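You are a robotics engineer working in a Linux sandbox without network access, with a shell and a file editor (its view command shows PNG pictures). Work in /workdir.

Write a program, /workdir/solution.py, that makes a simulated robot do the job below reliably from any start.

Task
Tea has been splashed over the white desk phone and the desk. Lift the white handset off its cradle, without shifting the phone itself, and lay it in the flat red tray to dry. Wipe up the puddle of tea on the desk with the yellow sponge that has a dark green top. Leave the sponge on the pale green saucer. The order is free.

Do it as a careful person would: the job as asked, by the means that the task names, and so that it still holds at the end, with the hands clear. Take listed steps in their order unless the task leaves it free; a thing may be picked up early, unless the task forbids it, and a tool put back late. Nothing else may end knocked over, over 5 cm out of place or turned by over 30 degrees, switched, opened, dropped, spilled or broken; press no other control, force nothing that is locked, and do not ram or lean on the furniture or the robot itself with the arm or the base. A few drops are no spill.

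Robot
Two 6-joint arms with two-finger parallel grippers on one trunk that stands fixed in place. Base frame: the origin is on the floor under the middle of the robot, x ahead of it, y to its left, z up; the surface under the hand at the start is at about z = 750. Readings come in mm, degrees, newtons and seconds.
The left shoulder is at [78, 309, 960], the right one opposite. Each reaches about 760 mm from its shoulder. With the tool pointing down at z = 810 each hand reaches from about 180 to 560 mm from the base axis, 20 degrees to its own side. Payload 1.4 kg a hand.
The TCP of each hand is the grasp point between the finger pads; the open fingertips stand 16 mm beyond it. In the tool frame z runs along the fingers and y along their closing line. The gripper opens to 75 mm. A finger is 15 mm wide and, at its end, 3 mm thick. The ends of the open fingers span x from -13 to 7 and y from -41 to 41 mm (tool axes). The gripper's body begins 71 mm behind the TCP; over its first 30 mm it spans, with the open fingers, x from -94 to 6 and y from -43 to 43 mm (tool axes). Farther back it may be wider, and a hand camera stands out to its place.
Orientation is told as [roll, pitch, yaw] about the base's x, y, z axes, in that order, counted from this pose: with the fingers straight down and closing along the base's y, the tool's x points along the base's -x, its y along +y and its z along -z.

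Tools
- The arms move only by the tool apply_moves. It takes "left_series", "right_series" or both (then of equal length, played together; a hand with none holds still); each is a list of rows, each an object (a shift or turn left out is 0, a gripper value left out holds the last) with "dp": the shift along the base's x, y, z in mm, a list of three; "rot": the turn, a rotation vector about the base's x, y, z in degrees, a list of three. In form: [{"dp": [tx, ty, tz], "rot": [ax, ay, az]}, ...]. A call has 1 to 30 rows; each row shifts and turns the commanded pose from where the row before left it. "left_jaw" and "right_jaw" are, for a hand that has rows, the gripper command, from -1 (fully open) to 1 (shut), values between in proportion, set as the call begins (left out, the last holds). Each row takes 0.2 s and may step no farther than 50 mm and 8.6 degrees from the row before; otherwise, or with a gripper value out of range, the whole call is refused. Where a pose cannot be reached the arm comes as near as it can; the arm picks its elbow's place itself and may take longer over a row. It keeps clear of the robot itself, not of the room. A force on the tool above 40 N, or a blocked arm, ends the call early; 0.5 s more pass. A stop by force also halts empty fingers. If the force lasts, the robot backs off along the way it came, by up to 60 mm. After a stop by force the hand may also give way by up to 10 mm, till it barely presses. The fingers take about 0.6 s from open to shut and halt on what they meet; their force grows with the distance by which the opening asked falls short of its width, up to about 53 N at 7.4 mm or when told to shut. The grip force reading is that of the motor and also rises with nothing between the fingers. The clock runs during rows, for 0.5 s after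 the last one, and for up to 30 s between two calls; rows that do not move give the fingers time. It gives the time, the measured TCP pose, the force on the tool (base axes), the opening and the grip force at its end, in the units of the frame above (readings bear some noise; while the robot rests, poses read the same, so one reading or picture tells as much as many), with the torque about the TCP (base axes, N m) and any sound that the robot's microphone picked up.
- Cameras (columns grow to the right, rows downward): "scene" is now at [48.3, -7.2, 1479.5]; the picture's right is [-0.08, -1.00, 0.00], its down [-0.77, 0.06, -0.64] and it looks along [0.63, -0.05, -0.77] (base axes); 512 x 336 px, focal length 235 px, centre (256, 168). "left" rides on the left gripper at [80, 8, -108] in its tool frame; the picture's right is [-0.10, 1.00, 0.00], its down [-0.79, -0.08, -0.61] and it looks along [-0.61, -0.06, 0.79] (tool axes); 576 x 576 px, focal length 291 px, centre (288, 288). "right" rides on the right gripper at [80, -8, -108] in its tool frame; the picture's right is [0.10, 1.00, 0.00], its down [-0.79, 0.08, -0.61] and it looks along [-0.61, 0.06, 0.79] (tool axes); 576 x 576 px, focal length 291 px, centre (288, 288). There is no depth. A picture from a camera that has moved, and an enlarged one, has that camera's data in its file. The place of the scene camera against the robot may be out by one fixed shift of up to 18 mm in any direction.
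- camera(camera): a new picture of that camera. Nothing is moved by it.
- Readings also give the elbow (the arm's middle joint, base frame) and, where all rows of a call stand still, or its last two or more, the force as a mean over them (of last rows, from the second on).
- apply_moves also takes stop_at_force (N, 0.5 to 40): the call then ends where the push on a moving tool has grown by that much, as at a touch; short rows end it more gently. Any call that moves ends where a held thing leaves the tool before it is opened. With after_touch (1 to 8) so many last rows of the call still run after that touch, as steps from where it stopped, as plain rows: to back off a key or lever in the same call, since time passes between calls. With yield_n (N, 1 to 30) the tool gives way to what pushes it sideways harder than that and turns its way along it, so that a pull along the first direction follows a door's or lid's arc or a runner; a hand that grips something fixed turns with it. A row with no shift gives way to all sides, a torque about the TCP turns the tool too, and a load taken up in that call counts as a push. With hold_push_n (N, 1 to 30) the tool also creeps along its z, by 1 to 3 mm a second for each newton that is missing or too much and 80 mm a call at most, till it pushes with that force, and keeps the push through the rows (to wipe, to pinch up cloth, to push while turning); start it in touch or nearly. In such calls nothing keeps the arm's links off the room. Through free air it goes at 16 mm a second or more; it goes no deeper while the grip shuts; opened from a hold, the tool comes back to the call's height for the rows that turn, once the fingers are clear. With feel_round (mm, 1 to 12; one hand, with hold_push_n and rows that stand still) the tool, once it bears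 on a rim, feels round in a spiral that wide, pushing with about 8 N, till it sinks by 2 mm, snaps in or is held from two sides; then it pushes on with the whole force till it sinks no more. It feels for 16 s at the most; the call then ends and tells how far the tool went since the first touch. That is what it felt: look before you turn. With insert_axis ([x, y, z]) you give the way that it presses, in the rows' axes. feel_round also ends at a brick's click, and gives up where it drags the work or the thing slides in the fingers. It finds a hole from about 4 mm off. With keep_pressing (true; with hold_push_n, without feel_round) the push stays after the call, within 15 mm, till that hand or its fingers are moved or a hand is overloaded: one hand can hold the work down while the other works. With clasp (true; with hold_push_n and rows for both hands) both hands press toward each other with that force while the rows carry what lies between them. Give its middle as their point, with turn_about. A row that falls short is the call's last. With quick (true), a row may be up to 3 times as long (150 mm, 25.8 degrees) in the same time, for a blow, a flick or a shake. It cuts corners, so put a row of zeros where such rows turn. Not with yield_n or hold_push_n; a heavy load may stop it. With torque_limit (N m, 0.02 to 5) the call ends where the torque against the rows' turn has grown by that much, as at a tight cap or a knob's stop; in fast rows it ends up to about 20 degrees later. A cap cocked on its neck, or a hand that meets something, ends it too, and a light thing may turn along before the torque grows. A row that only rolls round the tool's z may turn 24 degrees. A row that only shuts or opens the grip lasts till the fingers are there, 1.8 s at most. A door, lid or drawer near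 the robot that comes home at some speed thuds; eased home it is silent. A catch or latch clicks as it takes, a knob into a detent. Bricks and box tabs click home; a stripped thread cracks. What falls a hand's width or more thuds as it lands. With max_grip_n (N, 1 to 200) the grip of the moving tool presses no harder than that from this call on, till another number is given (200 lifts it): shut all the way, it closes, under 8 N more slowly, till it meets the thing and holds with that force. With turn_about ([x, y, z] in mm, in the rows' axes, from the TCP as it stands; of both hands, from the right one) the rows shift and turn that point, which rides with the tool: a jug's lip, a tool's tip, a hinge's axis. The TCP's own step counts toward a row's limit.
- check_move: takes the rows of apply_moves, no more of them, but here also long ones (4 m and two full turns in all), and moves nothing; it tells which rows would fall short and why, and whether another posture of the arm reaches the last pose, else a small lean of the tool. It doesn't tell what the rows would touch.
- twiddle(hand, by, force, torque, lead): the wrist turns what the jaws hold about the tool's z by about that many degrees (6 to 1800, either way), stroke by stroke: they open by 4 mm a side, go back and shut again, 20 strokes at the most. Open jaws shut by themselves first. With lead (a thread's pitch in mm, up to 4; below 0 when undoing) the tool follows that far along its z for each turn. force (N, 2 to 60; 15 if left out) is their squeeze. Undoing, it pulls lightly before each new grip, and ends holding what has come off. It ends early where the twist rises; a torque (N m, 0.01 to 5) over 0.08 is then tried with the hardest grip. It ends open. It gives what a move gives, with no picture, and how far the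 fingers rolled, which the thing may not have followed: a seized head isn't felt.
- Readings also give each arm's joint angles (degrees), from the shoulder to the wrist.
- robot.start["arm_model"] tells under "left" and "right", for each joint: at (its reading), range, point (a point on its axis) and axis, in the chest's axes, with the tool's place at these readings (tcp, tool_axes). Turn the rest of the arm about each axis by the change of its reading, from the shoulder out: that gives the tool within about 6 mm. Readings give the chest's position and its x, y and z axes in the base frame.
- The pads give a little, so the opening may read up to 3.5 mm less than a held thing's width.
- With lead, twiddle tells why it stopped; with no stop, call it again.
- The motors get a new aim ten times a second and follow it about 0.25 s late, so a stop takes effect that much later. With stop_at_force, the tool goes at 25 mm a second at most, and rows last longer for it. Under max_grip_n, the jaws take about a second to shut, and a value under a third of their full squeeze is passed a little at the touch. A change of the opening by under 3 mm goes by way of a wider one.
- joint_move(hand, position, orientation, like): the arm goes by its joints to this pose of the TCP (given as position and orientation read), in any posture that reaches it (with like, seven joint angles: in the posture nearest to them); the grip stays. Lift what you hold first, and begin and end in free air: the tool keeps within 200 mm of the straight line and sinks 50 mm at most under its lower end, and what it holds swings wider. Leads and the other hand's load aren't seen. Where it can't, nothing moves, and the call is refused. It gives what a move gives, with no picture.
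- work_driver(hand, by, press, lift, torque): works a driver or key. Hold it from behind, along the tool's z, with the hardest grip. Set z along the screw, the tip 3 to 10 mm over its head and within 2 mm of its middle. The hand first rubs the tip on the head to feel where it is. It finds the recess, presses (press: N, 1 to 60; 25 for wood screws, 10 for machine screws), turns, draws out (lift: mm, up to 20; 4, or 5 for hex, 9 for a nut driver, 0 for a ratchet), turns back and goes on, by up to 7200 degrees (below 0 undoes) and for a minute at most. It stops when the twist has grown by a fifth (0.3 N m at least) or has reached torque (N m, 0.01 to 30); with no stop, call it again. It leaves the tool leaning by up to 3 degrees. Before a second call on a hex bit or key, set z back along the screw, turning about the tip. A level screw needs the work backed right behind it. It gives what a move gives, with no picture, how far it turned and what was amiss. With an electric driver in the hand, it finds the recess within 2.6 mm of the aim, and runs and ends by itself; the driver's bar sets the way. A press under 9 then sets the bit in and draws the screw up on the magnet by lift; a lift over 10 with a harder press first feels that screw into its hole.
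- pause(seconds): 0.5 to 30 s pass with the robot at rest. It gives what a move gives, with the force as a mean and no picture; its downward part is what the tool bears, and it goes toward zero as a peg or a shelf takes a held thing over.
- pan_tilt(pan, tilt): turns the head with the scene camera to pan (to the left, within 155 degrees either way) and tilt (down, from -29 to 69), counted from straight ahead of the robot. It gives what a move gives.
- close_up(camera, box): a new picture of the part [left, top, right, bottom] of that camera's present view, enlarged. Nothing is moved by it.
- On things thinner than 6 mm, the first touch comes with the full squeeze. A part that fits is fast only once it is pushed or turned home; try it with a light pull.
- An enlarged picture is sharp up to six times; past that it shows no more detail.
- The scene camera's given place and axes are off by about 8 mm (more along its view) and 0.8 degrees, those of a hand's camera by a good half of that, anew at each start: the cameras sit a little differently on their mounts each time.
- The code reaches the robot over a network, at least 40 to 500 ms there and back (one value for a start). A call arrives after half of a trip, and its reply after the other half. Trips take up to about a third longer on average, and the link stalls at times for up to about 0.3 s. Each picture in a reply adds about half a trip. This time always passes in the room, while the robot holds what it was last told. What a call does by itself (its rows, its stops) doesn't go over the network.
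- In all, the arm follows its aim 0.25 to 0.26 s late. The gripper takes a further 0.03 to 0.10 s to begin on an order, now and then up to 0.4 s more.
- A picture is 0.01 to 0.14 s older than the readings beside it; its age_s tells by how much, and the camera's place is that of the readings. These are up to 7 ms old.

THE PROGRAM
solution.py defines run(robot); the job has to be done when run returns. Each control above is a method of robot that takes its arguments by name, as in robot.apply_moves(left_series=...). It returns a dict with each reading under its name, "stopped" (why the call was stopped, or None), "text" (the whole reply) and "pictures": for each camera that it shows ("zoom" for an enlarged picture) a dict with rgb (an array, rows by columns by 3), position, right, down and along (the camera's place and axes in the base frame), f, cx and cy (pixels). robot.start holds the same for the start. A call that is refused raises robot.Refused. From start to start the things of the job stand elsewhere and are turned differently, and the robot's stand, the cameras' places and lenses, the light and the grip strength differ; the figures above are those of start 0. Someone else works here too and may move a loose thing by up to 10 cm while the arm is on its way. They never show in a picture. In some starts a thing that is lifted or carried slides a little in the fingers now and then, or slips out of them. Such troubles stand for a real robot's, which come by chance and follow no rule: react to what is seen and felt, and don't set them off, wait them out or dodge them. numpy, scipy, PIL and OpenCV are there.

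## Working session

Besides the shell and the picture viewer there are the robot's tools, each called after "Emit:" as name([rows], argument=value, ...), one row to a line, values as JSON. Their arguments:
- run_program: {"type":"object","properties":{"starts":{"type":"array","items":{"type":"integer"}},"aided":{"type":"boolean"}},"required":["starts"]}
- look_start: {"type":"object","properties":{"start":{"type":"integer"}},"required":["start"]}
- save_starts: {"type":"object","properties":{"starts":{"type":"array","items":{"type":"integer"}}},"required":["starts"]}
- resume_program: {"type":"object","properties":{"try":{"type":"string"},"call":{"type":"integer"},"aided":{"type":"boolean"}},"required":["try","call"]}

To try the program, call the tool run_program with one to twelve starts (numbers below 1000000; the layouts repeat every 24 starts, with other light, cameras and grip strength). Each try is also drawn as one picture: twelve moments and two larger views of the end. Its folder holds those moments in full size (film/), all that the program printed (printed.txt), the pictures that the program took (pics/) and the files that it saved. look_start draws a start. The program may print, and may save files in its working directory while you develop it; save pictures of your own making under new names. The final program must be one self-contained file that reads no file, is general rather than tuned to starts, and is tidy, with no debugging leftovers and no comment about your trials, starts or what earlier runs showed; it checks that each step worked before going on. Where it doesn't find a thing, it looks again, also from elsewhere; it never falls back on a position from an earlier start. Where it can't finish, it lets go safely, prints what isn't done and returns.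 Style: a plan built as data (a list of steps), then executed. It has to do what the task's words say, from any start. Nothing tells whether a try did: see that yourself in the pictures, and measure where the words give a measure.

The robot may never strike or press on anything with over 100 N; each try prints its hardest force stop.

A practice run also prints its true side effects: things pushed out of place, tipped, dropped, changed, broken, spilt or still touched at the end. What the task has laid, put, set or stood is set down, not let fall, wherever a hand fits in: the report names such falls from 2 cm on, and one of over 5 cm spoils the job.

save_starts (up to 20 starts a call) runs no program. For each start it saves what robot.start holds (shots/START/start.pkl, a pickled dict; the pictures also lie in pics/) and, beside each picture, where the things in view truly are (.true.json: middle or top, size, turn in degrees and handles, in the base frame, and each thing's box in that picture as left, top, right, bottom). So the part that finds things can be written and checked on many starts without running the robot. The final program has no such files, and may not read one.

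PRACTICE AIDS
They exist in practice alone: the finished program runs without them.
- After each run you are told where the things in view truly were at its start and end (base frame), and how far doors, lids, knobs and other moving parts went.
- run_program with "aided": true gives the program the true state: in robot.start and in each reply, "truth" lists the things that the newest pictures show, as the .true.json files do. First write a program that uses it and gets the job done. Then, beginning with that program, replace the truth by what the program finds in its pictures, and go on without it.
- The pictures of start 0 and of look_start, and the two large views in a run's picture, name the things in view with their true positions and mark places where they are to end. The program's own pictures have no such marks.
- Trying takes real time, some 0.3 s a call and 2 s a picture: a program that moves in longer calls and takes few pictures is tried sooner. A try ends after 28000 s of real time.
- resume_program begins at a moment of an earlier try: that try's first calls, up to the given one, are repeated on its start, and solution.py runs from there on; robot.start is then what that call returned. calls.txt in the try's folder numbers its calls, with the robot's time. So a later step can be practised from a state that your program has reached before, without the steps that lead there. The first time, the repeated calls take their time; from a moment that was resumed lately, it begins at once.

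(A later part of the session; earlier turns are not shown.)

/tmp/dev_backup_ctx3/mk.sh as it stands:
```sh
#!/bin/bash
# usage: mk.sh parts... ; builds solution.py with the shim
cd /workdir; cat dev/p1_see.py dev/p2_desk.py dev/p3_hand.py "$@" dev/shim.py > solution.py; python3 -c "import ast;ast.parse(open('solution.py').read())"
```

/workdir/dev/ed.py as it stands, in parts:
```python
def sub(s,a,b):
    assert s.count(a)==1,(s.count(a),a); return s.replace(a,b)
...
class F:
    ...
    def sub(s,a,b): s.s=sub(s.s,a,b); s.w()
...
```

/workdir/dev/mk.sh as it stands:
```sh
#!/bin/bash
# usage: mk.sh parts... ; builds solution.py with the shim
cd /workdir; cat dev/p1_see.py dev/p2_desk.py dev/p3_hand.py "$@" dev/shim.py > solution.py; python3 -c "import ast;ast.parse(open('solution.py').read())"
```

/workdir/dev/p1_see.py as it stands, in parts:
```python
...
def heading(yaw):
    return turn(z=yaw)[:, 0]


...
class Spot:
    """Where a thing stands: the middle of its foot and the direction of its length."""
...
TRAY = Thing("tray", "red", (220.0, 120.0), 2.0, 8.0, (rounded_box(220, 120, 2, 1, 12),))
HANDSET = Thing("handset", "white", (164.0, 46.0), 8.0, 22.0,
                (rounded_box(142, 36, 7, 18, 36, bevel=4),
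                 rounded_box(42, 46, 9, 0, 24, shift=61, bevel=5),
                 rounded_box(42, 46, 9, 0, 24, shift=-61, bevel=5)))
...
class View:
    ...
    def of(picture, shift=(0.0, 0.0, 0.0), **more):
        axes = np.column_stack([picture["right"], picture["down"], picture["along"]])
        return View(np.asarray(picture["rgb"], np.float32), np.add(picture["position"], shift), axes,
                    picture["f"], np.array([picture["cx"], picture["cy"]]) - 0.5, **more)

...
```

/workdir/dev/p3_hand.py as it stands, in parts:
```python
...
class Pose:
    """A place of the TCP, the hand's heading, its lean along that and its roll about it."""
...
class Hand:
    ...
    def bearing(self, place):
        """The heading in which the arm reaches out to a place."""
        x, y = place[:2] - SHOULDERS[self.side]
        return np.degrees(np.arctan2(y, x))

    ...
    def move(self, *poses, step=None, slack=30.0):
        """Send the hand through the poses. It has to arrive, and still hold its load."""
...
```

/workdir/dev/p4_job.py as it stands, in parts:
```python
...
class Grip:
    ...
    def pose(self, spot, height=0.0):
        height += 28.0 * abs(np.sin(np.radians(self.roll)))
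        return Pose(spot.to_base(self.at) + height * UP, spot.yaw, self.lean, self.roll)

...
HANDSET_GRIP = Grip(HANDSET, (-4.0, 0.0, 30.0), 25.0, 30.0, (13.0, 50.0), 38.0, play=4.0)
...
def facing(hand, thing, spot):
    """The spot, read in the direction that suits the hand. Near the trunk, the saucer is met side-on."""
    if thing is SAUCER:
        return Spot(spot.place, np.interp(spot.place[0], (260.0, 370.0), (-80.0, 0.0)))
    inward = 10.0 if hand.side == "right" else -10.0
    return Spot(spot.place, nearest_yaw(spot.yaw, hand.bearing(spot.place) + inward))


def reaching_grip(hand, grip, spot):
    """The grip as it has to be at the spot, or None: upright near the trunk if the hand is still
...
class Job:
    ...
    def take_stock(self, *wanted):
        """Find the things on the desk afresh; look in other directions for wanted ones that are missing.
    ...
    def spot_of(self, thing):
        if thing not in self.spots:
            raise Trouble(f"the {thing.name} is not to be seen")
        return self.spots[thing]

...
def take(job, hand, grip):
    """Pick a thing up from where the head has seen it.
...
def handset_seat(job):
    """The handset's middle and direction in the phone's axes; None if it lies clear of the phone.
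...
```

```bash
cd /workdir && cat dev/p3_hand.py
```

```text
# ---------------------------------------------------------------- the hands

OPEN_GAP = 75.0
FINGERS_DOWN = np.diag([-1.0, 1.0, -1.0])
OPEN_FINGERTIPS = np.array([[4.5, -39.3, 16.0], [4.5, 39.3, 16.0]])   # in the tool's axes
HAND_CAMERA = np.array([80.0, 0.0, -108.0])                             # in the tool's axes
TRUNK_FRONT, TRUNK_TOP = 192.0, 876.0       # the hand camera has to stay ahead of it or above it
STILL = {"dp": [0.0, 0.0, 0.0]}
SHOULDERS = {"left": np.array([60.0, 300.0]), "right": np.array([60.0, -300.0])}


class Trouble(Exception):
    """Something did not go as planned; the step may be tried afresh."""


class Loss(Trouble):
    """The fingers are empty; the thing should lie about where the hand is."""

    def __init__(self, hand, thing):
        super().__init__(f"the {hand.side} hand does not hold the {thing.name}")
        self.thing, self.spot = thing, Spot(np.r_[hand.pose.place[:2], DESK_Z], hand.pose.yaw)


@dataclass(frozen=True)
class Pose:
    """A place of the TCP, the hand's heading, its lean along that and its roll about it."""
    place: np.ndarray
    yaw: float
    lean: float
    roll: float = 0.0

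    @staticmethod
    def of(numbers):
        return Pose(np.array(numbers[:3], float), *numbers[3:])

    @property
    def numbers(self):
        return np.r_[self.place, self.yaw, self.lean, self.roll]

    @property
    def axes(self):
        return turn(z=self.yaw) @ turn(x=self.roll) @ turn(y=-self.lean) @ FINGERS_DOWN

    @property
    def clears_trunk(self):
        x, _, z = self.place + self.axes @ HAND_CAMERA
        return x > TRUNK_FRONT or z > TRUNK_TOP

    def shifted(self, shift):
        return replace(self, place=self.place + shift)

    def at_height(self, z):
        return replace(self, place=np.r_[self.place[:2], z])


def rows_through(poses, step):
    """The rows of apply_moves that lead from the first pose through the others."""
    rows = []
    for start, end in zip(poses, poses[1:]):
        change = end.numbers - start.numbers
        count = int(max(np.linalg.norm(change[:3]) / step, np.abs(change[3:]).sum() / 7.0)) + 1
        way = [Pose.of(numbers) for numbers in np.linspace(start.numbers, end.numbers, count + 1)]
        rows += [{"dp": (b.place - a.place).tolist(), "rot": turn_between(a.axes, b.axes).tolist()}
                 for a, b in zip(way, way[1:])]
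    return rows


class Hand:
    """One arm: where it is, where it was last sent, what it sees and how it grips its load."""

    def __init__(self, robot, side):
        self.robot, self.side = robot, side
        self.note(robot.start)
        self.aim = self.pose
        self.trail = np.zeros(6)
        self.grip = None
        self.mount_shifts = []
        self.brightest = np.zeros(1, np.float32)
        self.view_of(robot.start["pictures"][side])

    def note(self, reply):
        turned = Rotation.from_euler("xyz", reply[f"{self.side}_orientation"], degrees=True)
        yaw, roll, pitch = turned.as_euler("ZXY", degrees=True)
        self.pose = Pose(np.array(reply[f"{self.side}_position"], float), yaw, -pitch, roll)
        self.gap = reply[f"{self.side}_finger_gap"]

    def bearing(self, place):
        """The heading in which the arm reaches out to a place."""
        x, y = place[:2] - SHOULDERS[self.side]
        return np.degrees(np.arctan2(y, x))

    def reaches(self, pose):
        row = {"dp": (pose.place - self.aim.place).tolist(), "rot": turn_between(self.aim.axes, pose.axes).tolist()}
        return "fall short" not in self.robot.check_move(**{f"{self.side}_series": [row]})["text"]

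    def play(self, rows, **options):
        """Run rows; gives the reason if they were stopped."""
        for first in range(0, len(rows), 30):
            reply = self.robot.apply_moves(**{f"{self.side}_series": rows[first:first + 30]}, **options)
            self.note(reply)
            if reply["stopped"] or "out of reach" in reply["text"]:
                self.aim = self.pose
                return reply["stopped"] or "out of reach"
        return None

    def check_load(self):
        grip = self.grip
        if grip and not grip.gaps[0] < self.gap < grip.gaps[1]:
            self.grip = None
            raise Loss(self, grip.thing)

    def move(self, *poses, step=None, slack=30.0):
        """Send the hand through the poses. It has to arrive, and still hold its load."""
        rows = rows_through([self.aim, *poses], step or (20.0 if self.grip else 35.0))
        self.aim = poses[-1]
        stopped = self.play(rows)
        if stopped and self.grip:
            self.play([STILL] * 4)
        self.check_load()
        if stopped:
            raise Trouble(f"the {self.side} hand was stopped: {stopped}")
        if np.linalg.norm(self.pose.place - self.aim.place) > slack:
            raise Trouble(f"the {self.side} hand fell short of its aim")

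    def sink_to(self, pose):
        """Go on down to a pose; gives the height by which the hand stays above it.

        The soft joints trail alike in every descent, so that is allowed for."""
        self.move(Pose.of(pose.numbers + self.trail), step=7.0)
        return self.pose.place[2] - pose.place[2]

    def hover_at(self, pose):
        """Come down onto a pose in free air, and learn how the joints trail there."""
        self.move(Pose.of(pose.numbers + self.trail).shifted(22.0 * UP))
        self.sink_to(pose)
        self.trail = self.aim.numbers - self.pose.numbers

    def lift(self, height):
        """Rise until the hand reads that much higher."""
        goal = self.pose.place[2] + height
        for _ in range(3):
            if self.pose.place[2] < goal - 3.0:
                self.move(self.aim.shifted((goal - self.pose.place[2] + 5.0) * UP), step=8.0)

    def open(self, gap=OPEN_GAP):
        self.grip = None
        self.play([STILL], **{f"{self.side}_jaw": 1.0 - 2.0 * gap / OPEN_GAP})

    def let_go(self):
        """Whatever has happened: lower a load until it is borne, open and rise, without giving up."""
        for _ in range(12 if self.grip else 0):
            self.aim = self.aim.shifted(-10.0 * UP)
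            if self.play([{"dp": [0.0, 0.0, -5.0]}] * 2) or self.pose.place[2] - self.aim.place[2] > 14.0:
                break
        self.open()
        if self.pose.place[2] < DESK_Z + 130.0:
            self.aim = self.aim.shifted(60.0 * UP)
            self.play([{"dp": [0.0, 0.0, 10.0]}] * 6)

    def shut(self, grip):
        self.play([STILL] * 3, max_grip_n=grip.force, **{f"{self.side}_jaw": 1.0})
        self.grip = grip
        self.check_load()

    def view_of(self, picture):
        """The hand camera's view. Open fingertips in it tell how the camera truly sits."""
        place, axes = self.pose.place, self.pose.axes
        if self.gap > OPEN_GAP - 0.7 and len(self.mount_shifts) < 5:
            view = View.of(picture)
            self.brightest = np.maximum(self.brightest, view.rgb)
            shift = camera_shift(replace(view, rgb=self.brightest), place + OPEN_FINGERTIPS @ axes.T)
            if shift is not None:
                self.mount_shifts.append(shift @ axes)
        shift = np.median(self.mount_shifts[-3:], axis=0) if self.mount_shifts else np.zeros(3)
        return View.of(picture, axes @ shift, pivot=place, screens=self.screens())

    def screens(self):
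        """The corners of the fingers and of the load."""
        finger = np.array([[x, y, z] for z, back, thick in ((18.0, -15.0, 5.0), (-58.0, -40.0, 40.0))
                           for x in (back, 9.0) for y in (self.gap / 2 - 2.0, self.gap / 2 + thick)])
        solids = [finger, finger * [1.0, -1.0, 1.0]] + ([self.grip.load_corners] if self.grip else [])
        return tuple(self.pose.place + solid @ self.pose.axes.T for solid in solids)

    def look(self):
        return self.view_of(self.robot.camera(camera=self.side)["pictures"][self.side])
```

```bash
cd /workdir && cat dev/p1_see.py
```

```text
"""Wipe up the tea, leave the sponge on the saucer and lay the handset in the tray.

The head camera surveys the desk; the hand cameras line up every grip and every
set-down. Neither arm reaches both the cradle and the tray, so the left hand lays
the handset on a free patch of the wiped desk and the right hand takes it on.
Lengths are in mm, angles in degrees, places in the base frame.
"""
from dataclasses import dataclass, replace
from itertools import cycle
from typing import Callable

import cv2
import numpy as np
from scipy import ndimage
from scipy.optimize import least_squares
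from scipy.spatial.transform import Rotation

DESK_Z = 750.0
SAUCER_TOP, TRAY_BED = DESK_Z + 12.0, DESK_Z + 4.0
WORK_AREA = (170.0, 740.0, -580.0, 400.0)   # x from, x to, y from, y to
UP = np.array([0.0, 0.0, 1.0])


# ---------------------------------------------------------------- geometry

def turn(x=0.0, y=0.0, z=0.0):
    """The rotation matrix of a rotation vector."""
    return Rotation.from_rotvec([x, y, z], degrees=True).as_matrix()


def turn_between(start, end):
    """The rotation vector that takes one set of axes to another."""
    return Rotation.from_matrix(end @ start.T).as_rotvec(degrees=True)


def heading(yaw):
    return turn(z=yaw)[:, 0]


def nearest_yaw(yaw, wanted):
    """Of a line's two directions, the one nearer to the wanted one."""
    return wanted + (yaw - wanted + 90.0) % 180.0 - 90.0


def rounded_box(length, width, radius, bottom, top, shift=0.0, bevel=0.0):
    """Points whose convex hull is a box with rounded corners and bevelled edges."""
    angles = np.radians(np.arange(7.5, 360.0, 15.0))
    rim = np.c_[np.cos(angles), np.sin(angles)]
    corners = np.sign(rim) * [length / 2 - radius, width / 2 - radius] + [shift, 0.0]
    levels = {(bottom, bevel), (bottom + bevel, 0.0), (top - bevel, 0.0), (top, bevel)}
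    return np.vstack([np.c_[corners + (radius - inset) * rim, np.full(len(rim), z)]
                      for z, inset in sorted(levels)])


def box_distance(points, size, radius=0.0):
    """Signed distance of plane points from a rounded rectangle about the origin."""
    beyond = np.abs(points[..., :2]) - np.asarray(size) / 2 + radius
    return (np.linalg.norm(np.maximum(beyond, 0), axis=-1)
            + np.minimum(beyond.max(axis=-1), 0) - radius)


@dataclass(frozen=True)
class Spot:
    """Where a thing stands: the middle of its foot and the direction of its length."""
    place: np.ndarray
    yaw: float

    def to_base(self, local):
        return self.place + np.asarray(local, float) @ turn(z=self.yaw).T

    def to_local(self, points):
        return (np.asarray(points, float) - self.place) @ turn(z=self.yaw)

    def carrying(self, part):
        """The spot of a part that is given in this spot's axes."""
        return Spot(self.to_base(part.place), self.yaw + part.yaw)


@dataclass(frozen=True, eq=False)
class Thing:
    """What a thing looks like: a colour, a footprint and the solids of that colour."""
    name: str
    colour: str
    size: tuple
    radius: float
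    level: float
    solids: tuple


SPONGE = Thing("sponge", "green", (94.0, 64.0), 8.0, 29.0, (rounded_box(93, 63, 8, 26, 30),))
SAUCER = Thing("saucer", "mint", (100.0, 100.0), 50.0, 12.0, (rounded_box(100, 100, 50, 11, 12),))
TRAY = Thing("tray", "red", (220.0, 120.0), 2.0, 8.0, (rounded_box(220, 120, 2, 1, 12),))
HANDSET = Thing("handset", "white", (164.0, 46.0), 8.0, 22.0,
                (rounded_box(142, 36, 7, 18, 36, bevel=4),
                 rounded_box(42, 46, 9, 0, 24, shift=61, bevel=5),
                 rounded_box(42, 46, 9, 0, 24, shift=-61, bevel=5)))

# The phone is told by its keypad. Its sloping face has x up the slope and y to the left.
FACE_SLOPE = 13.0
KEYPAD_HEIGHT = 40.0
KEYS = np.array([[19.4 * row, 21.0 * column, 0.0]
                 for row in (-1.5, -0.5, 0.5, 1.5) for column in (-1, 0, 1)])
KEY_SIZE = (14.5, 16.5)
DISPLAY_MIDDLE, DISPLAY_SIZE = (82.0, 0.0), (28.0, 80.0)
# In the axes of the phone's spot: its housing, and the middle of the handset in the cradle.
HOUSING, HOUSING_SIZE = Spot(np.array([34.0, 30.5, 0.0]), 0.0), (188.0, 184.0)
CRADLE = Spot(np.array([32.0, 92.0, 61.7]), 0.0)


def face_frame(phone):
    """The keypad's middle and the axes of the phone's face."""
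    return phone.place + KEYPAD_HEIGHT * UP, turn(z=phone.yaw) @ turn(y=-FACE_SLOPE)


# ---------------------------------------------------------------- pictures

@dataclass(frozen=True)
class View:
    """A picture with its camera. `pivot` is the TCP if the camera rides on a hand;
    `screens` are the corner points of solids that hide a part of the desk."""
    rgb: np.ndarray
    place: np.ndarray
    axes: np.ndarray
    focal: float
    centre: np.ndarray
    pivot: np.ndarray = None
    screens: tuple = ()

    @staticmethod
    def of(picture, shift=(0.0, 0.0, 0.0), **more):
        axes = np.column_stack([picture["right"], picture["down"], picture["along"]])
        return View(np.asarray(picture["rgb"], np.float32), np.add(picture["position"], shift), axes,
                    picture["f"], np.array([picture["cx"], picture["cy"]]) - 0.5, **more)

    def project(self, points):
        seen = (np.asarray(points, float) - self.place) @ self.axes
        return self.centre + self.focal * seen[..., :2] / np.maximum(seen[..., 2:], 1.0)

    def shows(self, pixels):
        return ((pixels > 2) & (pixels < np.array(self.rgb.shape[1::-1]) - 3)).all(axis=-1)

    def sample(self, image, points):
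        """The image's values at a grid of points in space; zero outside the picture."""
        pixels = np.clip(self.project(points), -9, 9999).astype(np.float32)
        return cv2.remap(image.astype(np.float32), pixels[..., 0], pixels[..., 1], cv2.INTER_LINEAR)

    def corrected(self, tilt_x, tilt_y, rise):
        """The view if the hand is truly tilted and raised by this much from its reading."""
        if self.pivot is None:
            return self
        tilt = turn(tilt_x, tilt_y)
        return replace(self, axes=tilt @ self.axes,
                       place=self.pivot + tilt @ (self.place - self.pivot) + rise * UP)


def level_grid(area, z, step):
    """Points on a level plane, indexed by x and then y."""
    x, y = np.meshgrid(np.arange(area[0], area[1], step), np.arange(area[2], area[3], step),
                       indexing="ij")
    return np.dstack([x, y, np.full_like(x, z)])


def area_round(place, reach):
    return (place[0] - reach, place[0] + reach, place[1] - reach, place[1] + reach)


def balanced(view):
    """The picture's channels, scaled so that the desk's wood has a standard colour."""
    rgb = cv2.GaussianBlur(view.rgb, (0, 0), 0.8) + 1.0
    red, green, blue = np.moveaxis(rgb, 2, 0)
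    wood = ((blue < 0.85 * np.minimum(red, green)) & (blue > 0.35 * green)
            & (red < 1.4 * green) & (green < 1.2 * red) & (green > 60))
    if view.pivot is not None:
        wood[int(0.65 * len(wood)):] = False
    if wood.sum() > 500:
        rgb = rgb * np.array([200.0, 175.0, 115.0]) / np.median(rgb[wood], axis=0)
    return np.moveaxis(rgb, 2, 0)


def widened(mask, pixels):
    return cv2.dilate(mask.astype(np.uint8), np.ones((2 * pixels + 1,) * 2, np.uint8)) > 0


def colour_masks(view):
    """The pixels of each thing's colour, and those that the black grippers and the screens hide."""
    red, green, blue = balanced(view)
    greenish = (green > 1.16 * red) & (green > 1.1 * blue)
    sponge = ndimage.binary_opening(greenish & (green > 1.6 * red) & (green > 20), iterations=2)
    black = (np.maximum(red, green) < 75) & (red < 1.5 * green) & (blue > 0.7 * red) & ~greenish
    hidden = widened(ndimage.binary_opening(black, iterations=3), 4).astype(np.uint8)
    for screen in view.screens:
        corners = np.clip(view.project(screen), -9999, 9999).astype(np.int32)
        cv2.fillConvexPoly(hidden, cv2.convexHull(corners), 1)
    if view.pivot is not None:
        hidden[int(0.67 * len(hidden)):] = 1
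    white = (blue > (0.8 if view.pivot is None else 0.7) * red) & (green > 70) & (green < 1.45 * red)
    return {"green": greenish & widened(sponge, 4),
            "red": ((red > 1.65 * green) & (blue > 0.6 * green) | (red > 2.2 * green)) & (red > 40),
            "mint": white & (green > 1.0 * red) & (green > 0.9 * blue),
            "white": white,
            "hidden": hidden > 0}


def standing_out(view, before):
    """The pixels that are brighter than the desk round about them, and than in an earlier view."""
    corners = level_grid((300.0, 601.0, -150.0, 151.0), DESK_Z, 300.0).reshape(-1, 3)
    warp = cv2.getPerspectiveTransform(*[np.float32(seen.project(corners)) for seen in (before, view)])
    earlier = cv2.warpPerspective(cv2.dilate(before.rgb[..., 2], np.ones((5, 5))), warp, view.rgb.shape[1::-1])
    size = int(80.0 * view.focal / (view.place[2] - DESK_Z))
    around = cv2.morphologyEx(view.rgb[..., 2], cv2.MORPH_OPEN, np.ones((size, size)))
    return cv2.GaussianBlur(view.rgb[..., 2] - np.maximum(earlier, around + 30.0), (0, 0), 1.0) > 8.0


def fit_spot(view, guess, misses, scales, rise=0.0):
    """Fit a thing's spot, and a hand's own error, so that `misses` (pixels) vanish.

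    The spot comes back as the arm must read to be there, with the misses left."""
    def all_misses(values):
        spot = Spot(np.array([values[0], values[1], guess.place[2]]), values[2])
        return misses(view.corrected(*values[3:]), spot)

    def residuals(values, scale):
        miss = all_misses(values)
        softened = np.sign(miss) * scale * np.sqrt(np.log1p((miss / scale) ** 2))
        priors = (values - first) / [25.0, 25.0, 30.0, 3.0, 3.0, 4.0]
        return np.r_[softened * min(1.0, np.sqrt(40.0 / len(miss))), priors]

    first = np.array([guess.place[0], guess.place[1], guess.yaw, 0.0, 0.0, 0.0])
    values = np.r_[first[:5], rise]
    for scale in scales:
        values = least_squares(residuals, values, args=(scale,), max_nfev=25, xtol=1e-5).x
    place = np.array([values[0], values[1], guess.place[2] - values[5]])
    return Spot(place, values[2]), all_misses(values)


def silhouette_distance(view, thing, spot, pixels):
    """Signed distance of pixels from the outline that the thing has at this spot."""
    distances = []
    for solid in thing.solids:
        corners = view.project(spot.to_base(solid))
        hull = corners[cv2.convexHull(corners.astype(np.float32), returnPoints=False)[:, 0]]
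        sides = np.roll(hull, -1, axis=0) - hull
        normals = sides[:, ::-1] * [1, -1] / (np.linalg.norm(sides, axis=1, keepdims=True) + 1e-9)
        distances.append((pixels @ normals.T - (hull * normals).sum(axis=1)).max(axis=1))
    return np.min(distances, axis=0)


def match_footprint(views, evidence, area, foot, thing):
    """Where in the area, and in which of the views, the footprint best covers evidence of +1
    and is ringed by -1. Evidence against a spot weighs thrice.

    Gives the spot, the view's number, and how well what shows there agrees."""
    def summed(image, kernel):
        return cv2.matchTemplate(image, kernel.astype(np.float32), cv2.TM_CCORR)

    step = 4.0
    half = step * np.ceil((np.hypot(*thing.size) / 2 + 24) / step)
    offsets = level_grid((-half, half + 1, -half, half + 1), 0.0, step)
    grid = level_grid(np.add(area, (-half, half, -half, half)), foot + thing.level, step)
    layers = [view.sample(evidence, grid) for view in views]
    best = (-np.inf,)
    for yaw in np.arange(0.0, 180.0, 180.0 if thing is SAUCER else 7.5):
        distance = box_distance(offsets @ turn(z=yaw), thing.size, thing.radius)
        inside, ring = distance < 0, (distance > 6) & (distance < 24)
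        kernels = [inside / inside.sum(), -1.0 * ring / ring.sum()]
        scores = np.array([2.0 * summed(layer, sum(kernels)) - summed(np.abs(layer), np.abs(sum(kernels)))
                           for layer in layers])
        if scores.max() > best[0]:
            best = (scores.max(), np.unravel_index(scores.argmax(), scores.shape), yaw, kernels)
    _, (number, row, column), yaw, kernels = best
    patch = layers[number][row:row + len(offsets), column:column + len(offsets)]
    agreement = min((patch * kernel).sum() / max(np.abs(patch * kernel).sum(), 0.2) for kernel in kernels)
    return Spot(np.array([area[0] + step * row, area[2] + step * column, foot]), yaw), number, agreement


def find_thing(view, thing, area=WORK_AREA, foot=DESK_Z, before=None):
    """The spot of a thing that stands at height `foot` with its middle in the area, or None.

    What was just as bright in the view `before`, like the phone or a lamp's sheen, does not count."""
    masks = colour_masks(view)
    mask, hidden = masks[thing.colour], masks["hidden"]
    if before is not None:
        unchanged = mask & ~standing_out(view, before)
        mask, hidden = mask & ~unchanged, hidden | unchanged
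    rises = (0.0,) if view.pivot is None else (0.0, -12.0, 12.0)
    views = [view.corrected(0.0, 0.0, rise) for rise in rises]
    guess, number, agreement = match_footprint(views, np.where(mask, 1.0, hidden - 1.0), area, foot, thing)
    if agreement < 0.3:
        return None

    contours, _ = cv2.findContours(mask.astype(np.uint8), cv2.RETR_EXTERNAL, cv2.CHAIN_APPROX_NONE)
    outline = np.vstack([c[:, 0] for c in contours])
    outline = outline[view.shows(outline) & ~hidden[outline[:, 1], outline[:, 0]]]
    per_mm = view.focal / ((guess.place - view.place) @ view.axes[:, 2])
    doubt = max(18.0, thing.size[0] / 8) * per_mm
    outline = outline[np.abs(silhouette_distance(views[number], thing, guess, outline)) < doubt]
    if len(outline) < 40:
        return None
    outline = outline[::len(outline) // 300 + 1]
    spot, misses = fit_spot(view, guess, lambda v, s: silhouette_distance(v, thing, s, outline) + 0.5,
                            scales=(4 * per_mm, 1.5), rise=rises[number])
    return spot if np.mean(np.abs(misses) < 1.5 + 1.5 * per_mm) > 0.5 else None


def key_pattern(view, phone, area):
    """The phone's face, seen square on at 1 mm a pixel: how dark each point is for its white."""
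    origin, axes = face_frame(phone)
    grid = level_grid(area, 0.0, 1.0)
    face = view.sample(view.rgb.min(axis=2), origin + grid @ axes.T)
    face = cv2.morphologyEx(cv2.GaussianBlur(face, (0, 0), 0.6), cv2.MORPH_OPEN, np.ones((3, 3)))
    white = cv2.morphologyEx(face, cv2.MORPH_CLOSE, np.ones((21, 21)))
    return grid, np.clip((white - face) / (white + 20.0), 0.0, 0.3)


def key_template(area):
    grid = level_grid(area, 0.0, 1.0)[..., :2]
    keys = np.min([box_distance(grid - key[:2], KEY_SIZE) for key in KEYS], axis=0) < 0
    return cv2.GaussianBlur(keys.astype(np.float32), (0, 0), 1.0)


def match_keypad(view, around, reach, yaws):
    """The phone's spot and score where the keypad's pattern fits best near a place."""
    template = key_template((-55, 56, -47, 48))
    best = (-1.0, None)
    for yaw in yaws:
        phone = Spot(around, yaw)
        grid, dark = key_pattern(view, phone, (-reach - 55, reach + 56, -reach - 47, reach + 48))
        scores = cv2.matchTemplate(dark + 1e-3 * (np.indices(dark.shape).sum(axis=0) % 2).astype(np.float32),
                                   template, cv2.TM_CCOEFF_NORMED)
        row, column = np.unravel_index(scores.argmax(), scores.shape)
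        if scores[row, column] > best[0]:
            origin, axes = face_frame(phone)
            ray = origin + axes @ grid[row + 55, column + 47] - view.place
            keypad = view.place + ray * (origin[2] - view.place[2]) / ray[2]
            best = (scores[row, column], Spot(keypad - KEYPAD_HEIGHT * UP, yaw))
    return best[1], best[0]


def fit_keys(view, phone):
    """Refine the phone's spot from the middles of the single keys; None if too few show."""
    origin, axes = face_frame(phone)
    grid, dark = key_pattern(view, phone, (-55, 56, -47, 48))
    single = (box_distance(level_grid((-10, 11, -11, 12), 0.0, 1.0), KEY_SIZE) < 0).astype(np.float32)
    scores = cv2.matchTemplate(np.pad(dark, ((10, 10), (11, 11))), cv2.GaussianBlur(single, (0, 0), 1.0),
                               cv2.TM_CCOEFF_NORMED)
    keys, pixels = [], []
    for key in KEYS:
        near = np.abs(grid - key).max(axis=2) < 6
        peak = scores[near].max()
        corners = view.project(origin + (key + rounded_box(*KEY_SIZE, 1.0, 0.0, 0.0) * 1.3) @ axes.T)
        if peak > 0.4 and view.shows(corners).all():
            weights = np.maximum(scores[near] - 0.8 * peak, 0)
            keys.append(key)
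            pixels.append(view.project(origin + axes @ np.average(grid[near], axis=0, weights=weights)))
    if len(keys) < 6:
        return None

    def misses(seen, spot):
        middle, face = face_frame(spot)
        return 2.0 * (seen.project(middle + np.array(keys) @ face.T) - pixels).ravel()

    return fit_spot(view, phone, misses, scales=(8.0, 2.0))[0]


def display_darkness(view, phone):
    origin, axes = face_frame(phone)
    grid = level_grid((50, 114, -52, 53), 0.0, 2.0)
    face = view.sample(view.rgb.min(axis=2), origin + grid @ axes.T)
    distance = box_distance(grid[..., :2] - DISPLAY_MIDDLE, DISPLAY_SIZE)
    return np.percentile(face[distance > 5], 25) - face[distance < 0].mean()


def find_phone(view, near=None):
    """The phone's spot (under its keypad, facing up the slope), or None."""
    if near is None:
        grid = level_grid(WORK_AREA, DESK_Z + KEYPAD_HEIGHT, 2.0)
        white = view.sample(colour_masks(view)["white"], grid)
        face = view.sample(view.rgb.min(axis=2), grid)
        around = cv2.morphologyEx(face, cv2.MORPH_CLOSE, np.ones((11, 11)))
        speckled = cv2.blur(np.clip(1 - face / (around + 1), 0, 0.25), (33, 33)) * cv2.blur(white, (45, 45)) ** 3
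        middle = grid[np.unravel_index(speckled.argmax(), speckled.shape)] - KEYPAD_HEIGHT * UP
        phone, _ = match_keypad(view, middle, 90, np.arange(-180.0, 180.0, 6.0))
        flipped = Spot(phone.place, phone.yaw + 180.0)
        near = max(phone, flipped, key=lambda spot: display_darkness(view, spot))
        near = Spot(near.place, (near.yaw + 180.0) % 360.0 - 180.0)
    foot = np.r_[near.place[:2], DESK_Z]
    phone, _ = match_keypad(view, foot, 120, near.yaw + np.arange(-24.0, 25.0, 4.0))
    phone, score = match_keypad(view, phone.place, 12, phone.yaw + np.arange(-4.0, 5.0, 2.0))
    return fit_keys(view, phone) if score > 0.5 else None


def find_fingertip(view, guess, outward):
    """The pixel of an open finger's tip, dark against the desk; None if it is unclear."""
    zoom, (x, y) = 4, np.round(guess).astype(int)
    window = cv2.resize(view.rgb[y - 30:y + 60, x - 40:x + 40].max(axis=2), None, fx=zoom, fy=zoom,
                        interpolation=cv2.INTER_CUBIC)
    seed = (85 * zoom, (40 + 20 * outward) * zoom)
    dark, bright = window[seed], np.median(window[:18 * zoom])
    labels, _ = ndimage.label(window < dark + 0.4 * (bright - dark))
    if bright < 1.8 * dark or not labels[seed]:
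        return None
    rows, columns = np.nonzero(labels == labels[seed])
    tip = columns[rows < rows.min() + 4 * zoom]
    if rows.min() == 0 or np.ptp(tip) > 11 * zoom:
        return None
    return np.array([x - 40, y - 30]) + (np.array([tip.mean(), rows.min()]) + 0.5) / zoom - 0.5


def camera_shift(view, fingertips):
    """How far a hand camera truly sits from its given place, judged by the fingertips."""
    pixels = [find_fingertip(view, guess, outward)
              for guess, outward in zip(view.project(fingertips), (-1, 1))]
    if any(pixel is None for pixel in pixels):
        return None
    fit = least_squares(lambda shift: (view.project(fingertips - shift) - pixels).ravel(), np.zeros(3))
    return fit.x if np.abs(fit.fun).max() < 2.0 and np.linalg.norm(fit.x) < 20.0 else None
```

```bash
cd /workdir && cat dev/p2_desk.py; cat dev/shim.py; cat dev/ed.py; cat dev/lg.sh; cat dev/x_drop.py
```

```text
def wetness(view, area):
    """How much darker and browner than the wood along its grain each desk point is.

    Gives the grid, that measure, and where bare wood shows."""
    grid = level_grid((area[0], area[1], area[2] - 120, area[3] + 120), DESK_Z, 2.0)
    red, green, blue = balanced(view)
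    masks = colour_masks(view)
    covered = masks["hidden"] | widened(masks["green"] | masks["red"], 3) | (green < 70) | (blue > 0.9 * red)
    bare = view.sample(~covered, grid) > 0.99
    changes = []
    for channel in (red, blue):
        light = np.log(view.sample(channel, grid) + 5.0)
        rows = [np.median(row[ok]) if ok.any() else 0.0 for row, ok in zip(light, bare)]
        light = np.where(bare, light, np.array(rows)[:, None])
        grain = np.array([ndimage.median_filter(row, 131, mode="reflect") for row in light])
        changes.append(grain - light)
    wet = np.minimum(changes[1], 2.2 * (changes[1] - changes[0]))
    inner = np.s_[:, 60:-60]
    return grid[inner], np.clip(wet, 0.0, 0.5)[inner], bare[inner]


def wet_patches(view, area):
    """Each sharp-edged wet patch on the bare desk, as an array of its points."""
    grid, wet, bare = wetness(view, area)
    labels, count = ndimage.label(ndimage.binary_opening(wet > 0.17, np.ones((2, 2))))
    patches = []
    for label in range(1, count + 1):
        patch = ndimage.binary_fill_holes(labels == label)
        rim = widened(patch, 3) & ~widened(patch, 1)
        edge = patch & widened(~patch, 2)
        if bare[rim].mean() > 0.7 and np.median(wet[edge]) - np.median(wet[rim]) > 0.14:
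            patches.append(grid[patch])
    return patches


def find_puddle(view, phone):
    """The points of the largest wet patch round about the phone, or None."""
    patches = wet_patches(view, area_round(phone.place, 340.0))
    return max((patch for patch in patches if len(patch) > 300 and np.std(patch[:, :2], axis=0).min() > 10),
               key=len, default=None)


def puddle_shift(view, puddle):
    """How far from its supposed points a hand sees the puddle's edge; None if it is unclear."""
    def edges(image):
        return np.clip(cv2.GaussianBlur(image, (0, 0), 0.8) - cv2.GaussianBlur(image, (0, 0), 3.0), -0.1, 0.1)

    low, high = puddle.min(axis=0) - 14, puddle.max(axis=0) + 14
    shape = np.histogram2d(puddle[:, 0], puddle[:, 1], [np.arange(low[k] - 1, high[k], 2.0) for k in (0, 1)])[0]
    template = edges(0.4 * shape.astype(np.float32))
    grid = level_grid((low[0] - 44, high[0] + 44, low[1] - 44, high[1] + 44), DESK_Z, 2.0)
    scores = np.array([
        cv2.matchTemplate(edges(-np.log(view.corrected(0, 0, rise).sample(view.rgb[..., 2], grid) + 5.0)),
                          template, cv2.TM_CCOEFF_NORMED) for rise in np.arange(-16.0, 17.0, 4.0)])
    cell = np.unravel_index(scores.argmax(), scores.shape)
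    return np.r_[2.0 * np.array(cell[1:]) - 44, 0.0] if scores[cell] > 0.35 else None


def tea_left(view, puddle):
    """The points in and round the puddle's place that are still wet, or hidden from view."""
    masks = colour_masks(view)
    hidden = view.sample(masks["hidden"] | masks["green"], puddle[None])[0] > 0.5
    patches = [patch for patch in wet_patches(view, area_round(puddle.mean(axis=0), 90.0)) if len(patch) > 5]
    return np.vstack([puddle[hidden], *patches])


def saucer_offset(view, sponge):
    """How far off the saucer's middle a sponge lies, judged by the rim that shows round it."""
    grid = level_grid(area_round(sponge.place, 110.0), SAUCER_TOP, 1.5)
    mint = ndimage.binary_opening(view.sample(colour_masks(view)["mint"], grid) > 0.5, iterations=2)
    if mint.sum() < 150:
        return np.inf
    return np.percentile(np.linalg.norm((grid[mint] - sponge.place)[:, :2], axis=1), 98) - SAUCER.radius


# ---- development shim
import pickle as _pickle, time as _time
np.set_printoptions(precision=1, suppress=True, linewidth=200)
_LOG = open("log.txt", "w")
_TRUTH = {}
_N = [0]


def say(*a):
    print(*a, file=_LOG, flush=True)


def _tr(r):
    out = []
    for t in r.get("truth") or []:
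        n = t["name"]
        if n in ("sponge", "saucer", "void card tray", "cordless phone handset", "desk phone five key") or "spill" in n or "tea" in n:
            _TRUTH[n] = t
            out.append(f"{n.split()[-1]}={t.get('centre')}" + (f" y{t['yaw']} t{t.get('tilt')}" if "yaw" in t and n != "saucer" else "") + (f" top{t['top_z']}" if "top_z" in t else ""))
    return " ".join(out)


class _Spy:
    def __init__(self, robot):
        self._r = robot
        self.start = robot.start
        self.Refused = robot.Refused
        self.n = 0
        _tr(robot.start)

    def __getattr__(self, name):
        f = getattr(self._r, name)

        def call(**kw):
            self.n += 1
            _N[0] = self.n
            try:
                r = f(**kw)
            except Exception as e:
                say(self.n, name, "REFUSED", e)
                raise
            short = {k: (f"{len(v)}r {np.sum([x.get('dp', [0, 0, 0]) for x in v], axis=0)}" if k.endswith("series") else v) for k, v in kw.items()}
            line = f"{self.n} {name} " + " ".join(f"{k}={v}" for k, v in short.items())
            for h in ("left", "right"):
                if h + "_series" in kw and h + "_position" in r:
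                    e = Rotation.from_euler("xyz", r[h + "_orientation"], degrees=True).as_euler("ZXY", degrees=True)
                    line += f" -> t{r['time']} {np.array(r[h + '_position'])} {np.array([e[0], -e[2], e[1]])} F{r[h + '_contact_force']} gap{r[h + '_finger_gap']} f{r[h + '_finger_force']}"
            if r.get("stopped"):
                line += " STOP " + str(r["stopped"])
            extra = [l for l in r.get("text", "").splitlines() if not l.startswith(("time", "left_", "right_", "chest", "head", "right joints", "left joints")) and l.strip()]
            if name in ("apply_moves", "check_move") and extra:
                line += " TEXT " + " | ".join(extra)[:400]
            if name in ("camera", "close_up"):
                line += " " + _tr(r)
            say(line)
            return r
        return call


def _traced(name):
    f = globals()[name]

    def g(*a, **k):
        r = f(*a, **k)
        if name in ("find_thing", "find_phone", "find_puddle", "tea_left", "puddle_shift", "saucer_offset"):
            def flat(x):
                if isinstance(x, View):
                    return ("View", cv2.imencode(".png", x.rgb.astype(np.uint8))[1].tobytes(), x.place, x.axes, x.focal, x.centre, x.pivot, x.screens)
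                if isinstance(x, Spot):
                    return ("Spot", x.place, x.yaw)
                return ("Thing", x.name) if isinstance(x, Thing) else x
            with open("finds.pkl", "ab") as out:
                _pickle.dump(dict(fn=name, n=_N[0], a=[flat(x) for x in a], k={q: flat(x) for q, x in k.items()}, r=flat(r), truth=dict(_TRUTH)), out)
        tag = " ".join(x.name for x in a if isinstance(x, Thing))
        say("     ", name, tag, (r.place, round(r.yaw, 1)) if isinstance(r, Spot) else (f"{len(r)} pts {r.mean(0)}" if isinstance(r, np.ndarray) and r.ndim == 2 and len(r) else r))
        return r
    globals()[name] = g


for _n in ("find_thing", "find_phone", "find_puddle", "puddle_shift", "saucer_offset", "tea_left", "has_moved"):
    if _n in globals():
        _traced(_n)
_run = run
_co = carry_out


def carry_out(job, step):
    say("=====", step.goal)
    r = _co(job, step)
    say("===== result", r)
    return r


_print = print


def print(*a, **k):
    if "file" not in k:
        _print("!!!!!", *a, file=_LOG, flush=True)
    _print(*a, **k)


def run(robot):
    _run(_Spy(robot))
def sub(s,a,b):
    assert s.count(a)==1,(s.count(a),a); return s.replace(a,b)
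def cut(s,a,b,new):
    i=s.index(a); j=s.index(b,i) if b else len(s); return s[:i]+new+s[j:]
class F:
    def __init__(s,p): s.p='/workdir/dev/'+p+'.py'; s.s=open(s.p).read()
    def sub(s,a,b): s.s=sub(s.s,a,b); s.w()
    def cut(s,a,b,n): s.s=cut(s.s,a,b,n); s.w()
    def w(s): open(s.p,'w').write(s.s)
#!/bin/bash
# usage: lg.sh run [from to]; compact log
grep -v "camera=scene *handset\|camera=scene *sponge" runs/$1*/log.txt | sed -e 's/apply_moves //; s/_series//; s/camera camera=/cam /; s/  */ /g; s/\[ /[/g; s/np.float64//g; s/array//g; s/\.0\b//g; s/ key=[^]]*]//; s/ -> t[0-9.]*//; s/\. / /g; s/\.\]/]/g' | if [ -z "$T" ]; then sed -E 's/ (handset|saucer|tray|sponge)=\[.*//; s/ F\[[^]]*\]//'; else cat; fi | sed -n "${2:-1},${3:-9999}p" | cut -c1-${W:-200}

# ---- development: forced drop on the retreat from the cradle
import os as _os
_K = {0: 1, 1: 2, 2: 3, 3: 4, 4: 5, 5: 6, 6: 7, 7: 8}[int(_os.getcwd().split("start")[-1]) % 8]
_DONE = [False]
_play = Hand.play


def _dropping(self, rows, **options):
    if self.side == "left" and self.grip and len(rows) >= 9 and not _DONE[0]:
        _DONE[0] = True
        _play(self, rows[:_K])
        _play(self, rows[_K:_K + 2], left_jaw=-0.6)
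        _play(self, [STILL] * 3, left_jaw=1.0)
        self.robot.camera(camera="left")
        self.aim = self.pose
        return "forced drop"
    return _play(self, rows, **options)


Hand.play = _dropping
PLAN = [PLAN[0], PLAN[2], PLAN[3], PLAN[4]]


def _run(robot):
    print("undone", [s.goal for s in undone_steps(Job(robot))])
```

```bash
cd /workdir && cat > dev/e40.py <<'EOF'
import sys; sys.path.insert(0,'/workdir/dev')
from ed import F
j=F('p4_job')
j.sub('''    def spot_of(self, thing):
        if thing not in self.spots:
            raise''','''    def spot_of(self, thing):
        if thing not in self.spots:
            self.take_stock(thing)
        if thing not in self.spots:
            raise''')
j.sub('''    job.take_stock(TRAY)
    return handset_seat(job) is None and bool(
        reaching_grip(job.right, HANDSET_GRIP, facing(job.right, HANDSET, job.spots[HANDSET])))
''','''    job.take_stock(TRAY)
    if handset_seat(job):
        return False
    hand, seen = job.right, job.spots[HANDSET]
    farther = Spot(seen.place + 15.0 * heading(hand.bearing(seen.place)), seen.yaw)
    return reaching_grip(hand, HANDSET_GRIP, facing(hand, HANDSET, farther)) is not None
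''')
j.sub('''        job.take_stock(TRAY, HANDSET)
    take(job, job.right, HANDSET_GRIP)
''','''        job.take_stock(TRAY, HANDSET)
    take(job, job.right, HANDSET_GRIP)
''')
h=F('p3_hand')
h.sub("self.move(Pose.of(pose.numbers + self.trail), step=7.0)","self.move(Pose.of(pose.numbers + self.trail), step=7.0, slack=45.0)")
EOF
python3 dev/e40.py && bash dev/mk.sh dev/p4_job.py && ls runs | tail -8; cat dev/bad.sh
```

```text
019_start1
019_start3
019_start5
019_start6
020_start1
020_start3
020_start5
020_start7
#!/bin/bash
# usage: bad.sh rundir nth ncontext ; lines before the nth trouble
T=$T W=${W:-170} bash dev/lg.sh $1 | grep -v "check_move" | awk -v n=$2 -v c=${3:-8} '{a[NR]=$0} /!!!!!/{k++; if(k==n){for(i=NR-c;i<=NR;i++)print a[i]; exit}}'
```

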